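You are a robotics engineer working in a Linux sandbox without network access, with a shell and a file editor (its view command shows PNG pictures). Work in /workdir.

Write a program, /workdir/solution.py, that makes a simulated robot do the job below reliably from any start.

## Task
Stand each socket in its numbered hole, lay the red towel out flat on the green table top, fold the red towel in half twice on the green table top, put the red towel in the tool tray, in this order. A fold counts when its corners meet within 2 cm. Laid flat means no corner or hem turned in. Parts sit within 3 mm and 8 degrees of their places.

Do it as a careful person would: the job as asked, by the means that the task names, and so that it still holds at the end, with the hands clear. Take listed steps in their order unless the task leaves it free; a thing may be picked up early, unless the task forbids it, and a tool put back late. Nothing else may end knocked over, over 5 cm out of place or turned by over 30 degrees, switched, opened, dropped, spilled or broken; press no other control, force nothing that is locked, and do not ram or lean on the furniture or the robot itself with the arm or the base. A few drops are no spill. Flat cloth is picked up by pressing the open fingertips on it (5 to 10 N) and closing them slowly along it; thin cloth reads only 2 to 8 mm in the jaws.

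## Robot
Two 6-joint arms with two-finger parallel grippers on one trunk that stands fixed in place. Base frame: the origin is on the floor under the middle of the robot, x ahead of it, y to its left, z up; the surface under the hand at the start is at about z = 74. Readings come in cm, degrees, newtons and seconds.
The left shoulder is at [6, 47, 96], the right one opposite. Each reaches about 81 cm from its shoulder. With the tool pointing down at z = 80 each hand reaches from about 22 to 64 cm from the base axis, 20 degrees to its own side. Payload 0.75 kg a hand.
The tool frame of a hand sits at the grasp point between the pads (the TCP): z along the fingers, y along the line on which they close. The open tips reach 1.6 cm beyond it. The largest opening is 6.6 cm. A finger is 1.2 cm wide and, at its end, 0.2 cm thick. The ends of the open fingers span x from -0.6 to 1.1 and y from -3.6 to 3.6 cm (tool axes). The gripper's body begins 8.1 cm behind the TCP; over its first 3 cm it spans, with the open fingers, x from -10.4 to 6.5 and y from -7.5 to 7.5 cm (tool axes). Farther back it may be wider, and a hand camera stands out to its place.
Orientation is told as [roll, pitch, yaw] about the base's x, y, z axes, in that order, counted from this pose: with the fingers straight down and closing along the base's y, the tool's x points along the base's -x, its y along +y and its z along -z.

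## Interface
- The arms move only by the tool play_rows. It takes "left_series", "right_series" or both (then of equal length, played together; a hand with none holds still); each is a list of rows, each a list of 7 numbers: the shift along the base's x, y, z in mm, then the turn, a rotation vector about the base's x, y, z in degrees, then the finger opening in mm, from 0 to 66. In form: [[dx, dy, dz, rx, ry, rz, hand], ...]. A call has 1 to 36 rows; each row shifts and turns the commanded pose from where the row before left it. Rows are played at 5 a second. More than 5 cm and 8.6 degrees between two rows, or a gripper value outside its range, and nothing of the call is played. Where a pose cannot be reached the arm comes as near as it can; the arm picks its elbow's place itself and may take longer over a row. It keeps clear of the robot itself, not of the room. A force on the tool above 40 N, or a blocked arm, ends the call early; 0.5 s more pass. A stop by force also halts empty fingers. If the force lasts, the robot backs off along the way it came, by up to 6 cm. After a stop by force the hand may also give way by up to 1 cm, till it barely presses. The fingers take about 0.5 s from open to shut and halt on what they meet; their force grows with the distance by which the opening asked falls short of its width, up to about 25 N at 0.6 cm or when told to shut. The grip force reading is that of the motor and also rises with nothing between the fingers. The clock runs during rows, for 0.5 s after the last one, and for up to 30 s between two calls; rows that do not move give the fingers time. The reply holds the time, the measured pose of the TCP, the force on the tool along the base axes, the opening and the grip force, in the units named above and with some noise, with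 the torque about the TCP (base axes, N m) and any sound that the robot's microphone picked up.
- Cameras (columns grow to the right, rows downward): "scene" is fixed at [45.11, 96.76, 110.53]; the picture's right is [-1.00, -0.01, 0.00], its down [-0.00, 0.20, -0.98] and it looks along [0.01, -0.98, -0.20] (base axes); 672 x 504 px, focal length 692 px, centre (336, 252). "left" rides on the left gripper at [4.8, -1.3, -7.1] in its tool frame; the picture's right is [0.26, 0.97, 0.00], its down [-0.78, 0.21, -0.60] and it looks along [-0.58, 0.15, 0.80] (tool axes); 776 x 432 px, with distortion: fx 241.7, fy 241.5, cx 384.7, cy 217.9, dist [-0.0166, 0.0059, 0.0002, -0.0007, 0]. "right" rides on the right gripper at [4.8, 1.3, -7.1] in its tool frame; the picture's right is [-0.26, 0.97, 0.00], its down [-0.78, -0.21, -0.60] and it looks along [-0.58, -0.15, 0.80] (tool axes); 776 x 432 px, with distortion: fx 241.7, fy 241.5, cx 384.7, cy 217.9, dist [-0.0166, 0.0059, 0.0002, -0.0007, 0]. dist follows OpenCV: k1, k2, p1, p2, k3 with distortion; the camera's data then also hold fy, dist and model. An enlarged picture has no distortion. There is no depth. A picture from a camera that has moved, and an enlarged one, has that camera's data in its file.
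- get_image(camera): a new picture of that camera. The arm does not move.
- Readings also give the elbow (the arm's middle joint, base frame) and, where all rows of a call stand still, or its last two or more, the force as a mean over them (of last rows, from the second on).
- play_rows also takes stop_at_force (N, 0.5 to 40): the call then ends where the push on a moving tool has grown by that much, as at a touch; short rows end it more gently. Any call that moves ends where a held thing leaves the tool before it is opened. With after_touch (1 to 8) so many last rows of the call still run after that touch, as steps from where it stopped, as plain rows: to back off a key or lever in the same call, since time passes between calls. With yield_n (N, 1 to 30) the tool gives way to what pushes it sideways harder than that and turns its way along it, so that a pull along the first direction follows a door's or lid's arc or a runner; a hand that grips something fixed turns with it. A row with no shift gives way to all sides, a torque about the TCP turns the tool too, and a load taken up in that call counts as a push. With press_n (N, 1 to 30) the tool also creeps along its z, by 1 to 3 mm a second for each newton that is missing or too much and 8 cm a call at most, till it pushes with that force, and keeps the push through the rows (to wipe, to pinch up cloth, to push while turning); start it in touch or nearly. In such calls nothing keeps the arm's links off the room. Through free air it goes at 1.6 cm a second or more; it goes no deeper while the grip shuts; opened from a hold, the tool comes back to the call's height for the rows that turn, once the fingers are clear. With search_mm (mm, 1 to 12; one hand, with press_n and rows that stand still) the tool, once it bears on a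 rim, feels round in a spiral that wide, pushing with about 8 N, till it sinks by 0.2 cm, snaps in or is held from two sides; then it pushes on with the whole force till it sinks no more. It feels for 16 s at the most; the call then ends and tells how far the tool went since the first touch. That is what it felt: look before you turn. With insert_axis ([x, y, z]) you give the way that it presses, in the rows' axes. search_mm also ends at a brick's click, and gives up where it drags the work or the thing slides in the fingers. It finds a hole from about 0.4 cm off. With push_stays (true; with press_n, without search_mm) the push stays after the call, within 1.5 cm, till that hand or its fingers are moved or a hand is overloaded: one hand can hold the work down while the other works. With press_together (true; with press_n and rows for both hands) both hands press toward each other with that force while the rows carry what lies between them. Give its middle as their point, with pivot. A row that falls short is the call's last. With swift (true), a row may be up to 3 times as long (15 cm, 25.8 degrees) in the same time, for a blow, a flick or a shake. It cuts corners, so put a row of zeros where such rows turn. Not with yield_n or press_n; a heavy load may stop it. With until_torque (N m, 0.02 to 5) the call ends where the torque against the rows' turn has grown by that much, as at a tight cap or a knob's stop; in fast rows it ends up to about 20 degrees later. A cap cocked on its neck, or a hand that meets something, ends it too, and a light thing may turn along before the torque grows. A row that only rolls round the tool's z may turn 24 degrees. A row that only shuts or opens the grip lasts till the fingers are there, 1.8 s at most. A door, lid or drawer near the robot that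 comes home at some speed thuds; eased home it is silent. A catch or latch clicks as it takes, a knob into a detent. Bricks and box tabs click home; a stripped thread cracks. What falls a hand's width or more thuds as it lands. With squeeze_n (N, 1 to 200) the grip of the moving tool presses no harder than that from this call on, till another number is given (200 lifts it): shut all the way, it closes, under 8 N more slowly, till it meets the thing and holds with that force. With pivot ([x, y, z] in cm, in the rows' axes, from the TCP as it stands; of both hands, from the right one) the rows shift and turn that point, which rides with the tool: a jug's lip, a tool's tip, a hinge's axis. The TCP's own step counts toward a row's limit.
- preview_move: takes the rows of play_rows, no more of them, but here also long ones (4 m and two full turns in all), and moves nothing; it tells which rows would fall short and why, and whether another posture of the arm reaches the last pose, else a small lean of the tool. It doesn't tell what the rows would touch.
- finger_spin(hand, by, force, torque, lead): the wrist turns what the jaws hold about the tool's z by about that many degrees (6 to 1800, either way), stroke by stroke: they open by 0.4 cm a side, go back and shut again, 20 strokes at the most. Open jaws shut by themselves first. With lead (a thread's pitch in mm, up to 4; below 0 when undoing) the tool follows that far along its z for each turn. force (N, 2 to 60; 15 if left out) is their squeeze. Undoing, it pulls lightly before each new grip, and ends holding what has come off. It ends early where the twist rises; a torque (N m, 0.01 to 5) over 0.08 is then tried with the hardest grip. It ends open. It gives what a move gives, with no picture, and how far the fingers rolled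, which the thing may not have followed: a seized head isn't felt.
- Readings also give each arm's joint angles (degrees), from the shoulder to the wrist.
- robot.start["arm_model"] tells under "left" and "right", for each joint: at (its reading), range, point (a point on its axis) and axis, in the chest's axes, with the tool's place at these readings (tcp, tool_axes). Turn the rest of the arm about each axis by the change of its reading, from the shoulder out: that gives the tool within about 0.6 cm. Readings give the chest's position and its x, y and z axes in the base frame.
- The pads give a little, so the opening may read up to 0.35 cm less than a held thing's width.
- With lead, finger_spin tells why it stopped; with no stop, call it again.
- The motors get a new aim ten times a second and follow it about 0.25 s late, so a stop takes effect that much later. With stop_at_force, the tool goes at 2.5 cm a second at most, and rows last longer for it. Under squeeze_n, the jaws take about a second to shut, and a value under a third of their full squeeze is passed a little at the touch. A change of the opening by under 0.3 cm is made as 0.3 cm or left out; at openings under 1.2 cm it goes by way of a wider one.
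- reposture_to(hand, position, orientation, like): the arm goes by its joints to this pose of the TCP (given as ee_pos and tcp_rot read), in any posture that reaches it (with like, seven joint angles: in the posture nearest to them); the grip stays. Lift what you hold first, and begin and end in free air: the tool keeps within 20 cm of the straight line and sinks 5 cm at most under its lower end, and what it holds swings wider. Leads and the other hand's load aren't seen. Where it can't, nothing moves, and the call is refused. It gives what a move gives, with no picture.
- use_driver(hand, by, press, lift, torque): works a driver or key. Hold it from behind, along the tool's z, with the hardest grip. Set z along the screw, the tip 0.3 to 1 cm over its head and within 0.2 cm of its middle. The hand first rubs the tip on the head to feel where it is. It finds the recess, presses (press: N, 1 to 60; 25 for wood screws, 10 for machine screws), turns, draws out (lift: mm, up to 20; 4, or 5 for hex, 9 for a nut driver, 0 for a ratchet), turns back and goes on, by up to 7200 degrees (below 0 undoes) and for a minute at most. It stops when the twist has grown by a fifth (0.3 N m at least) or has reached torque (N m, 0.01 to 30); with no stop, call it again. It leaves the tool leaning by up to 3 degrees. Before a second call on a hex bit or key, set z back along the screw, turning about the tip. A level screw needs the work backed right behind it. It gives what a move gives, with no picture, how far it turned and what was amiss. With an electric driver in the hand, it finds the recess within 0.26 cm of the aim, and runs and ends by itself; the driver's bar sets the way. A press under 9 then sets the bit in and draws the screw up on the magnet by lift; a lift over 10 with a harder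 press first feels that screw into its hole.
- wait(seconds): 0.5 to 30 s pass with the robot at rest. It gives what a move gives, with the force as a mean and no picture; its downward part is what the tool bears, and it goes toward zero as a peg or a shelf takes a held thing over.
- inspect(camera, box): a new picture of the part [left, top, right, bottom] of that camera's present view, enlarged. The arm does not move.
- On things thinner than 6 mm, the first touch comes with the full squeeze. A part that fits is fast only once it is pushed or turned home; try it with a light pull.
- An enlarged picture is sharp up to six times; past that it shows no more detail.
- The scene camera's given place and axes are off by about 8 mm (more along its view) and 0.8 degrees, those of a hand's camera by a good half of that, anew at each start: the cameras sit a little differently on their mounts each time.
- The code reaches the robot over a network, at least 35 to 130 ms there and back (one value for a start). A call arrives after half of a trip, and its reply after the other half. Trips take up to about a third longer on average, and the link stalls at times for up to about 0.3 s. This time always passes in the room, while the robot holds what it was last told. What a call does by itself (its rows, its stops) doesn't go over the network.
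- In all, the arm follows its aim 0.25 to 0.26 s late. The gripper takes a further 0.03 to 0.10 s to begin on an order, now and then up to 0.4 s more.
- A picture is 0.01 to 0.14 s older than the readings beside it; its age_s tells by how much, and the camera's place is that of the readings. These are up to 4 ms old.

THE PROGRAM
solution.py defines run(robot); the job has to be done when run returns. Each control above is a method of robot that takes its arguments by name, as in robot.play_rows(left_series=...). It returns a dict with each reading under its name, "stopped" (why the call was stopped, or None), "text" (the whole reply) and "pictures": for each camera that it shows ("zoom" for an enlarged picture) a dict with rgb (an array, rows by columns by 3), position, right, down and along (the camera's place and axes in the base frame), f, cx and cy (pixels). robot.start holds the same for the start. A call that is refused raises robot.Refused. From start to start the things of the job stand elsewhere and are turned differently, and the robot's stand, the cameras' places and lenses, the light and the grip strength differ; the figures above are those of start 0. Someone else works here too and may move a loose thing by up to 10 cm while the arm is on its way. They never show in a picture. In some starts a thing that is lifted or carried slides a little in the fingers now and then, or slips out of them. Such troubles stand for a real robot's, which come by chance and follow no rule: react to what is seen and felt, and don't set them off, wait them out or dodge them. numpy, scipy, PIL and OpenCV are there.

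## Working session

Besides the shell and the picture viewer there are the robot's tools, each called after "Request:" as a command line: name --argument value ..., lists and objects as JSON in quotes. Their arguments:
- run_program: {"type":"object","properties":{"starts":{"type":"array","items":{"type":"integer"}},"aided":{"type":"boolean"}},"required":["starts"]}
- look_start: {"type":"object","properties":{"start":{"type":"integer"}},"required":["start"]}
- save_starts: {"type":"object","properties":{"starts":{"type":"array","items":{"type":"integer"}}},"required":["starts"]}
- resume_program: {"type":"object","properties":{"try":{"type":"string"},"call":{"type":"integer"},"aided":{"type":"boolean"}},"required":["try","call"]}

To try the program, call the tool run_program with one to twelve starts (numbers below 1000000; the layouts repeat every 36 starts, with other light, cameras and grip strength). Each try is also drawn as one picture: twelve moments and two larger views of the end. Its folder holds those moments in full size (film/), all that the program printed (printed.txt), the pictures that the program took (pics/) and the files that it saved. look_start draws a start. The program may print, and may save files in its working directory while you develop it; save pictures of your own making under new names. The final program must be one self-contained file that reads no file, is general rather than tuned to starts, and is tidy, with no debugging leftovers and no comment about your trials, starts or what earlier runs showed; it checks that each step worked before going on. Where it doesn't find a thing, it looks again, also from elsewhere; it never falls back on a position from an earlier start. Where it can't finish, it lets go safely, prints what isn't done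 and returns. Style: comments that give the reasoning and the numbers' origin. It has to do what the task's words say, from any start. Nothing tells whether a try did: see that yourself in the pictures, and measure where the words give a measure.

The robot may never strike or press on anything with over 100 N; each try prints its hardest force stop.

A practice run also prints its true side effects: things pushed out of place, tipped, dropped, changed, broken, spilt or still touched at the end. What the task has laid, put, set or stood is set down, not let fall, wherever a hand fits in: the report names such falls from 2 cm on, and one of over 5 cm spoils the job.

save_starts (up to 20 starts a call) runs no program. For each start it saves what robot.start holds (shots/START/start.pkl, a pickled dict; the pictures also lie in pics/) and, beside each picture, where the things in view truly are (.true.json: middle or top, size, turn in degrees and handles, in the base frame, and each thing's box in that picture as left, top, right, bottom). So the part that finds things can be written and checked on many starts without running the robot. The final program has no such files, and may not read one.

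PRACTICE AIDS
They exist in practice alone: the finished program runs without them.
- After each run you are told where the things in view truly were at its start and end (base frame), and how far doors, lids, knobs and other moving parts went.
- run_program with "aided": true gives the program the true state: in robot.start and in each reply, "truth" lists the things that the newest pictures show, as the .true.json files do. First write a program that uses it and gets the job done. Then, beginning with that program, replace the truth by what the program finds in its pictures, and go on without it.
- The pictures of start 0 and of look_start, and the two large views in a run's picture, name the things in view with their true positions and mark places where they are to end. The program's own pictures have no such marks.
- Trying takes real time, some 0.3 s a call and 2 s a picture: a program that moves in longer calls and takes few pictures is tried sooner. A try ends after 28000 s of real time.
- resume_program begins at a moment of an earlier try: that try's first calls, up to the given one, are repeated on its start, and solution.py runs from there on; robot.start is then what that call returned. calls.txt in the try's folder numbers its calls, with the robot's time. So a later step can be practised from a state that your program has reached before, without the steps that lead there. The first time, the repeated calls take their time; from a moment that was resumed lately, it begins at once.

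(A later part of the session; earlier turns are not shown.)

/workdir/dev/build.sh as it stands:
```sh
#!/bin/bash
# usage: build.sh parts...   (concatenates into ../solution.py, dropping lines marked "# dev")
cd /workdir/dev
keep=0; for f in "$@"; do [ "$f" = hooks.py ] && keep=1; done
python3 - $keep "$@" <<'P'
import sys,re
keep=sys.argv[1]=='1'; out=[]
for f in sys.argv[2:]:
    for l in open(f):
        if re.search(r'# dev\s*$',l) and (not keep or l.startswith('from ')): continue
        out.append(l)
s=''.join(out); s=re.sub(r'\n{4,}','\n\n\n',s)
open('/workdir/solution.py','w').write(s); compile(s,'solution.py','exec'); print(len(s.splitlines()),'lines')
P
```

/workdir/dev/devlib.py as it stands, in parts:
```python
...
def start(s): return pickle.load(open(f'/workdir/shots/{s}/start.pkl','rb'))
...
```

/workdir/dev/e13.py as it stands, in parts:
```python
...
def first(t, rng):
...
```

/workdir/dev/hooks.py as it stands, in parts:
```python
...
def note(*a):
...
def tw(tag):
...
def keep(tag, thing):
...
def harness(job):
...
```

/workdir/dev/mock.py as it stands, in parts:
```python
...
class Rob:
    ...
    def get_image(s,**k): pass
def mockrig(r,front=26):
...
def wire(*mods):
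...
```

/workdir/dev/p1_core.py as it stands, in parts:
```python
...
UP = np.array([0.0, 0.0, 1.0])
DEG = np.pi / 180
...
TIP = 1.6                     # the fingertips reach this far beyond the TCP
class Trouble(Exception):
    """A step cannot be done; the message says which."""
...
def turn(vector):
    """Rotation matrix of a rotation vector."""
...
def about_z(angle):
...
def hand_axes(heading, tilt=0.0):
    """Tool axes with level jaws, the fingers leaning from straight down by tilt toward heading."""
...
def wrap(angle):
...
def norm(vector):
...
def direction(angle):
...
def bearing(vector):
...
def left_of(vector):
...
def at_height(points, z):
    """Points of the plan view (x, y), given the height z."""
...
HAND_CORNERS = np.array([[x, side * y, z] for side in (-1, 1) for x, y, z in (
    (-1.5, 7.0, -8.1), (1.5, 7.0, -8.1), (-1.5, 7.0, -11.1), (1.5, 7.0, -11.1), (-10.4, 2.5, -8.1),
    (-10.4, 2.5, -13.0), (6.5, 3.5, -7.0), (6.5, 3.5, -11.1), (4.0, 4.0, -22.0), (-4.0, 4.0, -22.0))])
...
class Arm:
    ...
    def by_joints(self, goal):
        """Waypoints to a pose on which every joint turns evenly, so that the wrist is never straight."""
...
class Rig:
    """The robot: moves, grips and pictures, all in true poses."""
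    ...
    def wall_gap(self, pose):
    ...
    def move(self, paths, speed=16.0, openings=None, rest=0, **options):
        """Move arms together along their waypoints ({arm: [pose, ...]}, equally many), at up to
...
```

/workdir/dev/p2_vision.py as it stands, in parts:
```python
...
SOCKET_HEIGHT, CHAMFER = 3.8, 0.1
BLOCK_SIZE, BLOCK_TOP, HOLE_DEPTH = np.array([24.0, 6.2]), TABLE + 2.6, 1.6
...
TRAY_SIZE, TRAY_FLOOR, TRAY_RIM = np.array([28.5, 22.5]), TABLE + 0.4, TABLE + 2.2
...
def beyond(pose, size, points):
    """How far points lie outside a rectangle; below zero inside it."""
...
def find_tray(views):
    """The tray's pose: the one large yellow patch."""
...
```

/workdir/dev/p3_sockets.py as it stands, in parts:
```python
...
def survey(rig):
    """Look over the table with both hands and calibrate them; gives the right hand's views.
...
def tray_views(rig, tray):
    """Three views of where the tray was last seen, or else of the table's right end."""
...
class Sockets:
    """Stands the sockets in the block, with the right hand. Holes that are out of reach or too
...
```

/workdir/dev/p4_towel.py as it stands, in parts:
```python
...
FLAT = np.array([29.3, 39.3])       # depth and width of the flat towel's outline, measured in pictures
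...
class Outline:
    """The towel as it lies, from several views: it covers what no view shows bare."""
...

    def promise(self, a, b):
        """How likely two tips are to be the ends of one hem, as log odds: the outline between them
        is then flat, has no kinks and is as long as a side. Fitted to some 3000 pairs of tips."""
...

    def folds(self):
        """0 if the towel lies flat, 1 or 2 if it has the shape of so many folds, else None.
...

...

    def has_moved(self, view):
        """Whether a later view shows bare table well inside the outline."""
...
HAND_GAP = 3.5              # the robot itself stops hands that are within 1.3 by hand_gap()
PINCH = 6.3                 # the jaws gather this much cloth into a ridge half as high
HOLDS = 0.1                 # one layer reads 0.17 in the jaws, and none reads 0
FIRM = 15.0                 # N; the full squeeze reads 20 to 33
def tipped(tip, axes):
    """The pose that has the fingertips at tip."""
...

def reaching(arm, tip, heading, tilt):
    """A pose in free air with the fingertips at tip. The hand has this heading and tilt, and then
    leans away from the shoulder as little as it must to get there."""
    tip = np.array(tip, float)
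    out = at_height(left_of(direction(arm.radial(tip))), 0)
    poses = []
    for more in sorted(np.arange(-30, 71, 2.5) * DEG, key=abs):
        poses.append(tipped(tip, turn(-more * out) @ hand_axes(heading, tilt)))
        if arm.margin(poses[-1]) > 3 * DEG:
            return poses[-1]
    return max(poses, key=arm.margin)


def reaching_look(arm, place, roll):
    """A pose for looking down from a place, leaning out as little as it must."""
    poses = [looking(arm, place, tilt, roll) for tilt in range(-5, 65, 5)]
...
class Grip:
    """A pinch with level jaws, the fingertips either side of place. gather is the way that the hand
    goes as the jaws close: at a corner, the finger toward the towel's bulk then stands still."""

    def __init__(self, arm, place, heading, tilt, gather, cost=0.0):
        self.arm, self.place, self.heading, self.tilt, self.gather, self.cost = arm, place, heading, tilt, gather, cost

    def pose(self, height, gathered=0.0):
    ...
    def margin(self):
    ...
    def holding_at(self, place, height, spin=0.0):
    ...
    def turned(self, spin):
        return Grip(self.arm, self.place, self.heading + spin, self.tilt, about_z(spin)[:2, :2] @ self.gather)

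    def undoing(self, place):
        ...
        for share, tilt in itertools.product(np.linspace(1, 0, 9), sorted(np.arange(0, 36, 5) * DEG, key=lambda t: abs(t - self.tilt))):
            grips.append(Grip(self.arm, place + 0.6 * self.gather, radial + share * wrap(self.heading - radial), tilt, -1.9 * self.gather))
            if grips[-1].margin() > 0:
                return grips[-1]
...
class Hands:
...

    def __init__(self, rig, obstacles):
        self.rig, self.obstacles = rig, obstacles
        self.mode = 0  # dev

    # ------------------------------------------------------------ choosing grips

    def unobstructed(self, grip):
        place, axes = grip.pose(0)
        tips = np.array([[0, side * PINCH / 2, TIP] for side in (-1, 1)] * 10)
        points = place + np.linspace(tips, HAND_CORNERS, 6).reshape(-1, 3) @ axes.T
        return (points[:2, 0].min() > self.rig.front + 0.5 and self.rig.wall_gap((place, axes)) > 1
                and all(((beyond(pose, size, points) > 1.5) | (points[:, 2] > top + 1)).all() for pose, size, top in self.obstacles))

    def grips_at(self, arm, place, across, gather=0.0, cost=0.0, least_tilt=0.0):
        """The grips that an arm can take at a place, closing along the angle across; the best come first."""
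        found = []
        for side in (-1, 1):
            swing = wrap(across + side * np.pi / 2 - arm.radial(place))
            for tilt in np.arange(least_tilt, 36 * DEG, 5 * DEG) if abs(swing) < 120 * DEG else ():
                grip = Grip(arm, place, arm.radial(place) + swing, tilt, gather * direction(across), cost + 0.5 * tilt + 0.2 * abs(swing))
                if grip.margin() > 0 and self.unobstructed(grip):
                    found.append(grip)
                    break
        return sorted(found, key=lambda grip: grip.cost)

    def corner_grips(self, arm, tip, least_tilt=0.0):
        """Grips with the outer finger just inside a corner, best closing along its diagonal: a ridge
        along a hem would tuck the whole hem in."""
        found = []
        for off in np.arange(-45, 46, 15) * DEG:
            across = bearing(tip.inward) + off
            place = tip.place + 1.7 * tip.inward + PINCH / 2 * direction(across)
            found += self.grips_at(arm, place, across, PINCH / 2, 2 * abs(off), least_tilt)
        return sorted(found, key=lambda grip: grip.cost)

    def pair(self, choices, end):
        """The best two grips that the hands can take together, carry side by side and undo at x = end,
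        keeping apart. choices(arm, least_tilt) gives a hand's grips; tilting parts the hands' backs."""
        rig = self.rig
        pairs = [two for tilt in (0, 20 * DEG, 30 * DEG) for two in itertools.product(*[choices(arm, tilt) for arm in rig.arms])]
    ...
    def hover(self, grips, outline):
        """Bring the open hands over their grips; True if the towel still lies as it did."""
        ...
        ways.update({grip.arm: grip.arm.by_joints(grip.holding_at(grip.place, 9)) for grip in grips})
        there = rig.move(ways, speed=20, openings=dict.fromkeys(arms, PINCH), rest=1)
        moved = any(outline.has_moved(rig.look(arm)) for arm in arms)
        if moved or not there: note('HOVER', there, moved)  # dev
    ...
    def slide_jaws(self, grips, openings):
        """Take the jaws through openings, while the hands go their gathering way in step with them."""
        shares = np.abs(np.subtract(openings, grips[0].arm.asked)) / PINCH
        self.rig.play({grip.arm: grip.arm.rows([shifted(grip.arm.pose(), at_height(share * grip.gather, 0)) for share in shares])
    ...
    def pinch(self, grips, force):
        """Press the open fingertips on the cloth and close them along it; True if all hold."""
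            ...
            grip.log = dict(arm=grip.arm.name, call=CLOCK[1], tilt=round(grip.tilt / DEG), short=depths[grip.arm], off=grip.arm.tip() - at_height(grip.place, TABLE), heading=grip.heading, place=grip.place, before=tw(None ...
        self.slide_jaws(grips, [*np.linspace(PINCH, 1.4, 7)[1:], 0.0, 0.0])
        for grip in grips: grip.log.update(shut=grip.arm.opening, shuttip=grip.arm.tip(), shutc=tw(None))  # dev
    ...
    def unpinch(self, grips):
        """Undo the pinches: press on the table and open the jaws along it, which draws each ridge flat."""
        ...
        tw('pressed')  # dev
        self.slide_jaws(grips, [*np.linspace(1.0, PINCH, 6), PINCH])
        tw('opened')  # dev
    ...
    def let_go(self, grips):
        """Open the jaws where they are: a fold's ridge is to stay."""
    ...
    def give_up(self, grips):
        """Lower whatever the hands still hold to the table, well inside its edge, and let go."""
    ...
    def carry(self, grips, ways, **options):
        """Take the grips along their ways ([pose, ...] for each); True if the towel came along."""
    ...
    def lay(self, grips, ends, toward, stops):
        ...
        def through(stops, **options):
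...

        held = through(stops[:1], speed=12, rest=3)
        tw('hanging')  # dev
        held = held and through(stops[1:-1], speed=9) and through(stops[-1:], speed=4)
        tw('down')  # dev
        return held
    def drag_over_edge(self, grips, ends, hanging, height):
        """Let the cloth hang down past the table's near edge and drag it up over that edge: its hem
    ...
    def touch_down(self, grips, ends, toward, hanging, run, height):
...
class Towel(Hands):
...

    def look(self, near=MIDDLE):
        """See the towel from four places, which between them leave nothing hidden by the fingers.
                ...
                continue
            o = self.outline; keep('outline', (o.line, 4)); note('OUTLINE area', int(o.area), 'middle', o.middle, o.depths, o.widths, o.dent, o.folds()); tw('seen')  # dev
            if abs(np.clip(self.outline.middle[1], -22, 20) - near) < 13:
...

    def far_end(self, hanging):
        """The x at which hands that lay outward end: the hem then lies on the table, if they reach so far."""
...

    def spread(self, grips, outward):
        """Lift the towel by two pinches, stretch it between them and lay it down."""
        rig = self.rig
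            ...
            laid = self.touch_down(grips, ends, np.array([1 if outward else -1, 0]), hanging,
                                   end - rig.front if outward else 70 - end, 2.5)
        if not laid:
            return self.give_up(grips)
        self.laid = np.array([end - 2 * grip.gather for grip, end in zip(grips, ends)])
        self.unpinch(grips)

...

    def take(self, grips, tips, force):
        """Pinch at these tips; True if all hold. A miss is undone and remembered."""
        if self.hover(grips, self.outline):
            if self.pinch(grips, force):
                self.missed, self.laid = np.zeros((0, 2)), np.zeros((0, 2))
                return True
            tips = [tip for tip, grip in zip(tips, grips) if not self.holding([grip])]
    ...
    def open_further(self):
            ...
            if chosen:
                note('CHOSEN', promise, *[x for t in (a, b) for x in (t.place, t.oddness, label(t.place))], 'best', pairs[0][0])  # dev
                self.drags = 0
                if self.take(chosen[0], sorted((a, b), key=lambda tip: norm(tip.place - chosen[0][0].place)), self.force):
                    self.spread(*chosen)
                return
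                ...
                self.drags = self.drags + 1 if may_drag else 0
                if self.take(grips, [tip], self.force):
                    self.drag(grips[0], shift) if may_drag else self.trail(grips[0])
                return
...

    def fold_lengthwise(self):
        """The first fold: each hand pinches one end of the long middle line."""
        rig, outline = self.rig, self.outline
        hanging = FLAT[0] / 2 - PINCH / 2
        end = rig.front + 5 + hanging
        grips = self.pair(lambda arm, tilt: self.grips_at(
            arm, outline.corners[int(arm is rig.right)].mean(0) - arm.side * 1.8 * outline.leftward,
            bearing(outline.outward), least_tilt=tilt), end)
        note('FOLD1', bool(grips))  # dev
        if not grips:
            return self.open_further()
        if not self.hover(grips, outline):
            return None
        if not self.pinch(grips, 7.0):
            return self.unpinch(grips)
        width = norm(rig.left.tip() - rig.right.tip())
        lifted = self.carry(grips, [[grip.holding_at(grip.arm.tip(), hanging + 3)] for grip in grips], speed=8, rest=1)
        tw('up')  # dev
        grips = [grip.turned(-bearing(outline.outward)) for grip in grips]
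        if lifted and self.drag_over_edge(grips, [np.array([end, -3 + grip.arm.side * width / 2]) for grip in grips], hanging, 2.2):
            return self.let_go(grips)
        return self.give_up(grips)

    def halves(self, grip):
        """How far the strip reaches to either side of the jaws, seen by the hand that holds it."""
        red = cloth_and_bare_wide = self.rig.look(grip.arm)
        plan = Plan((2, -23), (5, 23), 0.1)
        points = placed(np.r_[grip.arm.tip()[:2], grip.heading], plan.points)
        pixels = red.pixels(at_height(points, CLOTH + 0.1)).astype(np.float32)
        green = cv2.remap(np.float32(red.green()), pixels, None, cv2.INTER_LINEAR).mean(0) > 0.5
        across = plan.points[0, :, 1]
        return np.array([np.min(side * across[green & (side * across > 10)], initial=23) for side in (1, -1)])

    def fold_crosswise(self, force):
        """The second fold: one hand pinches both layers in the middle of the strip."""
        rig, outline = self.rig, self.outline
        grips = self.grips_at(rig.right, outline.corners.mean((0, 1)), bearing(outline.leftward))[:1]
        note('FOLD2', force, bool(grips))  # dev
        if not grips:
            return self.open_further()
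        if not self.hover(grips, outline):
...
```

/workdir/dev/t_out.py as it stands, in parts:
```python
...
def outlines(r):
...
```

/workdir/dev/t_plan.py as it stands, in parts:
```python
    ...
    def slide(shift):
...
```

```bash
cd /workdir/dev; python3 - <<'E'
def sub(s,a,b,n=1):
    assert s.count(a)>=1,a
    if n==1: assert s.count(a)==1,(s.count(a),a)
    return s.replace(a,b)
s=open('p4_towel.py').read()

# ---- outline
a=s.index('    def folds(self):'); b=s.index('    def has_moved(')
s=s[:a]+'''    def measures(self, depth, width, dent):
        """Whether the outline is a full rectangle, with its sides along x and along y within these limits."""
        return self.dent < dent and all(low < size < high for sizes, (low, high) in
                                        ((self.depths, depth), (self.widths, width)) for size in sizes)

    def is_flat(self):
        """A corner turned in by 2 cm leaves a dent of 1.4, and a turned hem is wider than 1.2."""
        return self.area > 0.97 * FLAT.prod() and self.measures((28.1, 31), (38.1, 41), 1.4)

    def is_strip(self, slack=0.0):
        """Layers that miss each other by 2 cm make the outline 1 cm deeper across the fold, or 2 wider along it."""
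        return self.measures((12.5 - slack, 15.7 + slack), (37.5 - 2 * slack, 41), 1.6 + slack)

    def is_quarter(self, slack=0.0):
        long, short = (17.0 - slack, 21.0 + slack), (12.5 - slack, 16.2 + slack)
        return self.measures(long, short, 1.8 + slack) or self.measures(short, long, 1.8 + slack)

    def side(self, facing):
        """The middle and the outward normal of the side that faces most nearly this way."""
        sides = [(self.corners[:, 1], self.outward), (self.corners[:, 0], -self.outward),
                 (self.corners[0], self.leftward), (self.corners[1], -self.leftward)]
        ends, normal = max(sides, key=lambda side: side[1] @ facing)
        return ends.mean(0), normal

'''+s[b:]

# ---- grips
s=sub(s,'''PINCH = 6.3                 # the jaws gather this much cloth into a ridge half as high
''','''# How wide the jaws start: at a corner as wide as they can, which holds best. The cloth bends
# in steps of about 2.1, so for a fold they start just wide enough for a ridge of one step a side.
CORNER_PINCH, FOLD_PINCH, EDGE_PINCH = 6.3, 5.0, 4.0
''')
a=s.index('def reaching(arm'); b=s.index('def reaching_look(')
s=s[:a]+'''def reaching(arm, tip, heading, tilt):
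    """A pose in free air with the fingertips at tip. The hand has this heading and tilt, and then
    leans away from the shoulder, or swings toward the arm's own line, as little as it must."""
    tip = np.array(tip, float)
    radial = arm.radial(tip)
    out, poses = at_height(left_of(direction(radial)), 0), []
    for lean, swing in sorted(itertools.product(np.arange(-30, 71, 2.5) * DEG, np.arange(0, 61, 15) * DEG),
                              key=lambda turns: abs(turns[0]) + 1.5 * turns[1]):
        poses.append(tipped(tip, turn(-lean * out) @ hand_axes(heading + swing * np.sign(wrap(radial - heading)), tilt)))
        if arm.margin(poses[-1]) > 3 * DEG:
            return poses[-1]
    return max(poses, key=arm.margin)


'''+s[b:]
s=sub(s,'''    """A pinch with level jaws, the fingertips either side of place. gather is the way that the hand
    goes as the jaws close: at a corner, the finger toward the towel's bulk then stands still."""

    def __init__(self, arm, place, heading, tilt, gather, cost=0.0):
        self.arm, self.place, self.heading, self.tilt, self.gather, self.cost = arm, place, heading, tilt, gather, cost
''','''    """A pinch with level jaws, the fingertips width apart either side of place. gather is the way that
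    the hand goes as the jaws close: at a corner, the finger toward the towel's bulk then stands still."""

    def __init__(self, arm, place, heading, tilt, width, gather, cost=0.0):
        self.arm, self.place, self.heading, self.tilt = arm, place, heading, tilt
        self.width, self.gather, self.cost = width, gather, cost
''')
s=sub(s,'self.heading + spin, self.tilt, about_z(spin)','self.heading + spin, self.tilt, self.width, about_z(spin)')
s=sub(s,'''            grips.append(Grip(self.arm, place + 0.6 * self.gather, radial + share * wrap(self.heading - radial), tilt, -1.9 * self.gather))
''','''            heading = radial + share * wrap(self.heading - radial)
            grips.append(Grip(self.arm, place + 0.6 * self.gather, heading, tilt, self.width, -1.9 * self.gather))
''')
s=sub(s,'''    def __init__(self, rig, obstacles):
        self.rig, self.obstacles = rig, obstacles
        self.mode = 0  # dev
''','''    def __init__(self, rig, tray, block):
        self.rig, self.tray, self.block = rig, tray, block
''')
a=s.index('    def unobstructed('); b=s.index('    def pair(')
s=s[:a]+'''    def unobstructed(self, grip):
        """Whether a grip keeps off the table's edge, the wall, the tray's rim and the block with its sockets."""
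        place, axes = grip.pose(0)
        tips = np.array([[0, side * grip.width / 2, TIP] for side in (-1, 1)] * 10)
        points = place + np.linspace(tips, HAND_CORNERS, 6).reshape(-1, 3) @ axes.T
        near = ((np.abs(beyond(self.tray, TRAY_SIZE, points)) < 1.5) & (points[:, 2] < TRAY_RIM + 1)
                | (beyond(self.block, BLOCK_SIZE, points) < 1.5) & (points[:, 2] < BLOCK_TOP + SOCKET_HEIGHT))
        return points[:2, 0].min() > self.rig.front + 0.5 and self.rig.wall_gap((place, axes)) > 1 and not near.any()

    def grips_at(self, arm, place, across, width, gathers=False, cost=0.0, least_tilt=0.0):
        """The grips that an arm can take at a place, closing along the angle across; the best come first."""
        found = []
        for side in (-1, 1):
            swing = wrap(across + side * np.pi / 2 - arm.radial(place))
            for tilt in np.arange(least_tilt, 36 * DEG, 5 * DEG) if abs(swing) < 120 * DEG else ():
                grip = Grip(arm, place, arm.radial(place) + swing, tilt, width, gathers * width / 2 * direction(across),
                            cost + 0.5 * tilt + 0.2 * abs(swing))
                if grip.margin() > 0 and self.unobstructed(grip):
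                    found.append(grip)
                    break
        return sorted(found, key=lambda grip: grip.cost)

    def corner_grips(self, arm, tip, least_tilt=0.0):
        """Grips with the outer finger just inside a corner, best closing along its diagonal: a ridge
        along a hem would tuck the whole hem in."""
        found = []
        for off in np.arange(-45, 46, 15) * DEG:
            across = bearing(tip.inward) + off
            place = tip.place + 1.7 * tip.inward + CORNER_PINCH / 2 * direction(across)
            found += self.grips_at(arm, place, across, CORNER_PINCH, True, 2 * abs(off), least_tilt)
        return sorted(found, key=lambda grip: grip.cost)

'''+s[b:]
s=sub(s,'''        there = rig.move(ways, speed=20, openings=dict.fromkeys(arms, PINCH), rest=1)
''','''        rig.move(ways, speed=20, openings={grip.arm: grip.width for grip in grips}, rest=1)
        there = all(norm(grip.arm.tip()[:2] - grip.place) < 2.5 for grip in grips)
''')
s=sub(s,'grips[0].arm.asked)) / PINCH','grips[0].arm.asked)) / grips[0].width')
s=sub(s,'np.linspace(PINCH, 1.4, 7)','np.linspace(grips[0].width, 1.4, 7)')
s=sub(s,'[*np.linspace(1.0, PINCH, 6), PINCH]','[*np.linspace(1.0, grips[0].width, 6), grips[0].width]')
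s=sub(s,'''        held = through(stops[:1], speed=12, rest=3)
        tw('hanging')  # dev
        held = held and through(stops[1:-1], speed=9) and through(stops[-1:], speed=4)
''','''        # The hands' lean changes along the way, so it is worked out anew for every 5 cm.
        way = np.concatenate([np.linspace(a, b, 2 + int(norm(np.subtract(b, a)) / 5))[1:] for a, b in zip(stops, stops[1:-1])])
        held = through(stops[:1], speed=12, rest=3)
        tw('hanging')  # dev
        held = held and through(way, speed=9) and through(stops[-1:], speed=4)
''')

# ---- towel
a=s.index('    def __init__(self, rig, obstacles):\n        super()'); b=s.index('    def look(self, near')
s=s[:a]+'''    def __init__(self, rig, tray, block):
        super().__init__(rig, tray, block)
        self.outline = None
        self.missed = np.zeros((0, 2))      # tips at which a pinch has failed since the towel last moved
        self.drags = 0                      # one-handed drags in a row
        self.turned = 0.0                   # by how much the spreadings have turned the towel
        self.uses = np.zeros(4)             # how much each hem has been held of late
        self.taut = False                   # whether the last spreading ended with a drag over the table's edge

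'''+s[b:]
s=sub(s,'o.dent, o.folds())',"o.dent, 0 if o.is_flat() else 1 if o.is_strip() else 2 if o.is_quarter() else None)")
a=s.index('    def promise(self, a, b):\n        """A hem'); b=s.index('    def far_end(')
s=s[:a]+'''    def hem(self, a, b):
        """Which of the towel's four hems two tips would be the ends of, told by the way they face."""
        across = left_of(a.place - b.place)
        return round((bearing(across * np.sign(across @ (a.inward + b.inward))) - self.turned) / (np.pi / 2)) % 4

    def promise(self, a, b):
        """A hem's promise, less for tips that were missed, and for a hem that has been held of late:
        what one way of laying has left turned in, only another way brings out."""
        misses = sum((norm(self.missed - tip.place) < 4).sum() for tip in (a, b))
        return self.outline.promise(a, b) - 0.8 * misses - 2.5 * self.uses[self.hem(a, b)]

'''+s[b:]
s=sub(s,'''    def spread(self, grips, outward):
        """Lift the towel by two pinches, stretch it between them and lay it down."""''','''    def spread(self, grips, outward, hem):
        """Lift the towel by two pinches, stretch it between them and lay it down."""''')
s=sub(s,'''end - rig.front if outward else 70 - end, 2.5)
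        if not laid:
            return self.give_up(grips)
        self.laid = np.array([end - 2 * grip.gather for grip, end in zip(grips, ends)])
''','''end - rig.front if outward else 70 - 0.4 * max(hanging - 26, 0) - end, 2.5)
        if not laid:
            return self.give_up(grips)
        self.uses = 0.6 * self.uses + np.eye(4)[hem]
        self.turned, self.taut = np.pi * outward - hem * np.pi / 2, outward and long_hem
''')
s=sub(s,'''    def take(self, grips, tips, force):''','''    def take(self, grips, tips):''')
s=sub(s,'''            if self.pinch(grips, force):
                self.missed, self.laid = np.zeros((0, 2)), np.zeros((0, 2))
''','''            if self.pinch(grips, 6.0):
                self.missed, self.taut = np.zeros((0, 2)), False
''')
s=sub(s,'''chosen[0][0].place)), self.force):
                    self.spread(*chosen)''','''chosen[0][0].place))):
                    self.spread(*chosen, self.hem(a, b))''')
s=sub(s,'''                if self.take(grips, [tip], self.force):
''','''                if self.take(grips, [tip]):
                    self.uses = np.zeros(4)
''')
s=sub(s,"'best', pairs[0][0])","'best', pairs[0][0], 'hem', self.hem(a, b), self.uses)")
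a=s.index('    def fold_lengthwise(self):')
s=s[:a]+'''    def fold_lengthwise(self):
        """The first fold: each hand pinches one end of the long middle line."""
        rig, outline = self.rig, self.outline
        hanging = (FLAT[0] - FOLD_PINCH) / 2
        end = rig.front + 5 + hanging
        grips = self.pair(lambda arm, tilt: self.grips_at(
            arm, outline.corners[int(arm is rig.right)].mean(0) - arm.side * 1.8 * outline.leftward,
            bearing(outline.outward), FOLD_PINCH, least_tilt=tilt), end)
        note('FOLD1', bool(grips))  # dev
        if not grips:
            return self.open_further()
        if not self.hover(grips, outline):
            return None
        if not self.pinch(grips, 7.0):
            return self.unpinch(grips)
        for arm in rig.arms: rig.look(arm)  # dev
        width = norm(rig.left.tip() - rig.right.tip())
        lifted = self.carry(grips, [[grip.holding_at(grip.arm.tip(), hanging + 3)] for grip in grips], speed=8, rest=1)
        tw('up')  # dev
        grips = [grip.turned(-bearing(outline.outward)) for grip in grips]
        if lifted and self.drag_over_edge(grips, [np.array([end, -3 + grip.arm.side * width / 2]) for grip in grips], hanging, 2.2):
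            return self.let_go(grips)
        return self.give_up(grips)

    def fold_crosswise(self, least):
        """The second fold: one hand pinches both layers in the middle of the strip, and goes on if
        the jaws read at least so much."""
        rig, outline = self.rig, self.outline
        hanging = (FLAT[1] - FOLD_PINCH) / 2
        grips = self.grips_at(rig.right, outline.corners.mean((0, 1)), bearing(outline.leftward), FOLD_PINCH)[:1]
        note('FOLD2', least, bool(grips))  # dev
        if not grips:
            return self.open_further()
        if not self.hover(grips, outline):
            return None
        rig.look(rig.left)  # dev
        self.pinch(grips, 8.0)
        for arm in rig.arms: rig.look(arm)  # dev
        if rig.right.opening < least:
            return self.unpinch(grips)
        grip = grips[0]
        grip.tilt = 0
        lifted = self.carry(grips, [[grip.holding_at(grip.arm.tip(), hanging + 4)]], speed=8, rest=2)
        tw('up'); rig.look(rig.left); rig.robot.get_image(camera='scene')  # dev
        grips = [grip.turned(np.pi / 2 - grip.heading)]
        if lifted and self.drag_over_edge(grips, [np.array([rig.front + 5 + hanging, -16])], hanging, 1.5):
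            return self.let_go(grips)
        return self.give_up(grips)

    # ------------------------------------------------------------ into the tray

    def stow(self, facing):
        """Bite the twice folded towel at its second fold, which faces this way, and lay it lengthwise in
        the tray; gives the way that the fold faces then. The outer finger, on the table, pushes all
        four layers up against the inner one."""
        rig, hanging = self.rig, FLAT[1] / 2 - 2
        edge, normal = self.outline.side(facing)
        grips = self.grips_at(rig.right, edge - 1.0 * normal, bearing(-normal), EDGE_PINCH, True)[:1]
        note('STOW', self.mode, bool(grips), self.tray)  # dev
        if not grips:
            raise Trouble("the folded towel lies out of reach")
        if not self.hover(grips, self.outline):
            return facing
        if not self.pinch(grips, 4.0):
            self.unpinch(grips)
            return facing
        grip, place = grips[0], grips[0].arm.tip()[:2]
        grip.tilt = 0
        toward = direction(self.tray[2]) * np.sign(direction(self.tray[2]) @ (1, -1))
        end = np.maximum(self.tray[:2] + hanging / 2 * toward, [0, rig.wall + 8.5])
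        spin = wrap(bearing(toward) - bearing(normal))
        if self.mode == 1 and toward[1] < -0.5:  # dev
            way = [grip.holding_at(place, 3.5), grip.holding_at(place + [1, -5], 4.5, 0.4 * spin), grip.holding_at(end - 26 * toward, 5.5, 0.8 * spin), grip.holding_at(end - 20 * toward, 5.5, spin), grip.holding_at(end - 3 * toward, 5, spin), grip.holding_at(end, 2, spin)]  # dev
            self.carry(grips, [way], speed=7); tw('down'); self.let_go([grip.turned(spin)])  # dev
            return toward  # dev
        # The hand rises along the towel, so that it peels off the table and does not slide.
        way = [grip.holding_at(place - back * normal, height) for back, height in ((0, 4), (3, 10), (8, hanging + 5))]
        if self.carry(grips, [way], speed=8, rest=2):
            tw('up')  # dev
            grips = [grip.turned(spin)]
            if self.touch_down(grips, [end], toward, hanging, hanging + 9, 2.0):
                self.let_go(grips)
                return toward
        self.give_up(grips)
        return facing

    def look_at_tray(self):
        """Find the tray anew; gives the towel's outline if it is in sight there."""
        views = tray_views(self.rig, self.tray)
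        tray = find_tray(views)
        if tray is None:
            raise Trouble("the tray was not found")
        self.tray = tray
        try:
            return Outline(views)
        except Trouble:
            return None

    # ------------------------------------------------------------ the whole job

    def lay_flat(self):
        """Open the towel until it lies flat. A drag over the table's edge leaves it the smoothest, so
        one is added if the towel came flat in another way."""
        flats = 0
        while self.rounds_left():
            flats += self.outline.is_flat()
            if self.outline.is_flat() and (self.taut or flats > 2):
                return
            self.open_further()
            self.look()

    def rounds_left(self):
        self.rounds += 1
        if CLOCK[0] > self.limit: raise Trouble('time')  # dev
        if self.rounds > 45:
            raise Trouble("the towel does not come to lie as it should")
        return True

    def fold_twice(self):
        """Fold the flat towel twice; True if both folds have come out right."""
        while self.outline.is_flat() and self.rounds_left():
            self.fold_lengthwise()
            self.look()
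            meet('fold1')  # dev
        slack = 0.0
        if not self.outline.is_strip() and self.outline.is_strip(1.0): note('BAD STRIP, going on'); slack = 1.0  # dev
        for least in (0.7, 0.7, 0.7, 0.28, 0.28, 0.28):
            if not self.outline.is_strip(slack):
                break
            self.fold_crosswise(least)
            self.look(-8)
            meet('fold2')  # dev
            slack = 1.0
        if not self.outline.is_quarter() and self.outline.is_quarter(2.0): note('BAD QUARTER, going on'); return True  # dev
        return self.outline.is_quarter()

    def put_away(self):
        """Put the folded towel in the tray; True if it lies there, still folded."""
        facing = np.array([1, 0])
        self.look_at_tray()
        while self.rounds_left():
            facing = self.stow(facing)
            seen = self.look_at_tray()
            meet('stow')  # dev
            if seen: note('OUTLINE area', int(seen.area), 'middle', seen.middle, seen.depths, seen.widths, seen.dent, 'beyond', beyond(self.tray, TRAY_SIZE, seen.line).max(), 2 if seen.is_quarter() else None)  # dev
            if seen and beyond(self.tray, TRAY_SIZE, seen.line).max() < 0.5:
                self.outline = seen
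                return seen.is_quarter(1.0)
            self.look(-22)
            if not self.outline.is_quarter(1.0):
                return False

    def run(self):
        self.rounds = 0
        self.look(-14)
        while True:
            self.lay_flat()
            note('FLAT')  # dev
            if self.fold_twice():
                if self.put_away():
                    return
                return note('GAVE UP after stow')  # dev
'''
open('p4_towel.py','w').write(s)
E
cat >> hooks.py <<'E'
def meet(tag):
    c = tw(None)
    if c is None: return
    z = c[:, 2]; c = c[:, :2]
    note('MEET', tag, 'a', c[0] - c[1], c[3] - c[2], 'b', c[0] - c[3], c[1] - c[2], 'max', np.linalg.norm(c[:, None] - c, axis=-1).max(), 'z', z)
E
cat > e16.py <<'E'
from p4_towel import *  # dev
from hooks import *  # dev

def job(robot):
    keep('start', robot.start)
    rng = np.random.default_rng(int(robot.start['pictures']['scene']['rgb'].sum()))
    rig = Rig(robot)
    s = Sockets(rig, survey(rig))
    s.run()
    note('SOCKETS DONE astray', s.home - s.block[:2])
    t = Towel(rig, s.tray, s.block)
    t.mode, t.limit = int(rng.integers(2)), CLOCK[0] + 560
    t.run()

run = harness(job)
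E
cat > x7.py <<'E'
from mock import *
import time, p3_sockets
wire(p4_towel); p4_towel.meet=lambda t:None
for name in sys.argv[1:]:
    r=Run(name); rig=mockrig(r,31 if name.endswith('start36') else 26)
    for a in rig.arms: a.squeeze=25
    t=Towel(rig,np.array([40,-47,1.57]),np.array([70,-45,1.0,76.6]))
    def home(): rig.move({arm: arm.by_joints(reaching_look(arm, (38, arm.side * 15, 105), arm.side * -30)) for arm in rig.arms})
    home(); t.look=home; t.stretch=lambda g: 21.0
    Outline.has_moved=lambda s,v: False
    for c,v in outlines(r):
        hooks.TRUTH.update(r.truth[c]); t0=time.time(); t.outline=o=Outline(v); print('--',name,c,int(o.area),o.depths,o.widths,'%.1f'%o.dent); rig.n=0
        if o.is_flat(): t.fold_lengthwise()
        elif o.is_strip(): t.fold_crosswise(0.2)
        elif o.is_quarter(2):
            for t.mode,t.tray in ((0,np.array([40,-47,1.57])),(1,np.array([40,-47,1.57])),(0,np.array([43,-46,0.])),(0,np.array([47.4,-46.9,3.1]))):
                print(t.stow(np.array([1,0])),rig.right.tip()); home()
            break
        else: t.open_further()
        home(); print('cpu %.1f sim %.0f'%(time.time()-t0,rig.n))
E
python3 x7.py 020_start42 2>&1 | grep -vE '^(pinch|eased)' | cut -c1-160
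```

```text
-- 020_start42 24 306 [10.2 26.8] [20.1 31.8] 12.0
CHOSEN -1.78 [ 47.1 -27.6] 1.30 2 [47.5 -4.2] 0.28 3 best -1.78 hem 2 [0. 0. 0. 0.]
spread True 12 -27 87
cpu 0.6 sim 37
-- 020_start42 45 588 [24.9 16.7] [36.4 31.8] 3.3
CHOSEN -1.51 [ 57.9 -10.7] 0.73 2 [42.7 12.2] 0.43 3 best -1.51 hem 2 [0. 0. 1. 0.]
spread True -22 -9 57
cpu 0.5 sim 36
-- 020_start42 74 781 [37.4 29.9] [20.6 30.3] 1.6
CHOSEN 0.79 [63.9 18.8] 0.62 3 [29.1  9.6] 0.69 0 best 0.79 hem 3 [0.  0.  1.6 0. ]
spread False 75 41 138
cpu 0.6 sim 39
-- 020_start42 103 1115 [29.2 28.8] [38.2 38.9] 0.7
CHOSEN 6.10 [ 55.6 -20.9] -0.09 1 [57.3 17.4] 0.05 2 best 6.10 hem 1 [0. 0. 1. 1.]
spread True 2 -44 42
cpu 0.5 sim 35
-- 020_start42 131 1158 [29.3 29.5] [39.4 39.4] 0.5
FOLD1 True
cpu 0.5 sim 30
-- 020_start42 153 587 [14.7 14.9] [39.9 39.5] 0.8
FOLD2 0.20 True
cpu 0.5 sim 32
-- 020_start42 174 286 [18.9 21.4] [13.7 15. ] 1.5
STOW 0 True [ 40.  -47.    1.6]
[-0. -1.] [ 40.  -55.1  86. ]
STOW 1 True [ 40.  -47.    1.6]
[-0. -1.] [ 40.  -55.1  86. ]
STOW 0 True [ 43. -46.   0.]
[1. 0.] [ 51.8 -46.   86. ]
STOW 0 True [ 47.4 -46.9   3.1]
[ 1. -0.] [ 56.2 -47.3  86. ]
```

```bash
cd /workdir/dev; ./build.sh p1_core.py p2_vision.py p3_sockets.py p4_towel.py hooks.py e16.py
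```

```text
2128 lines
```

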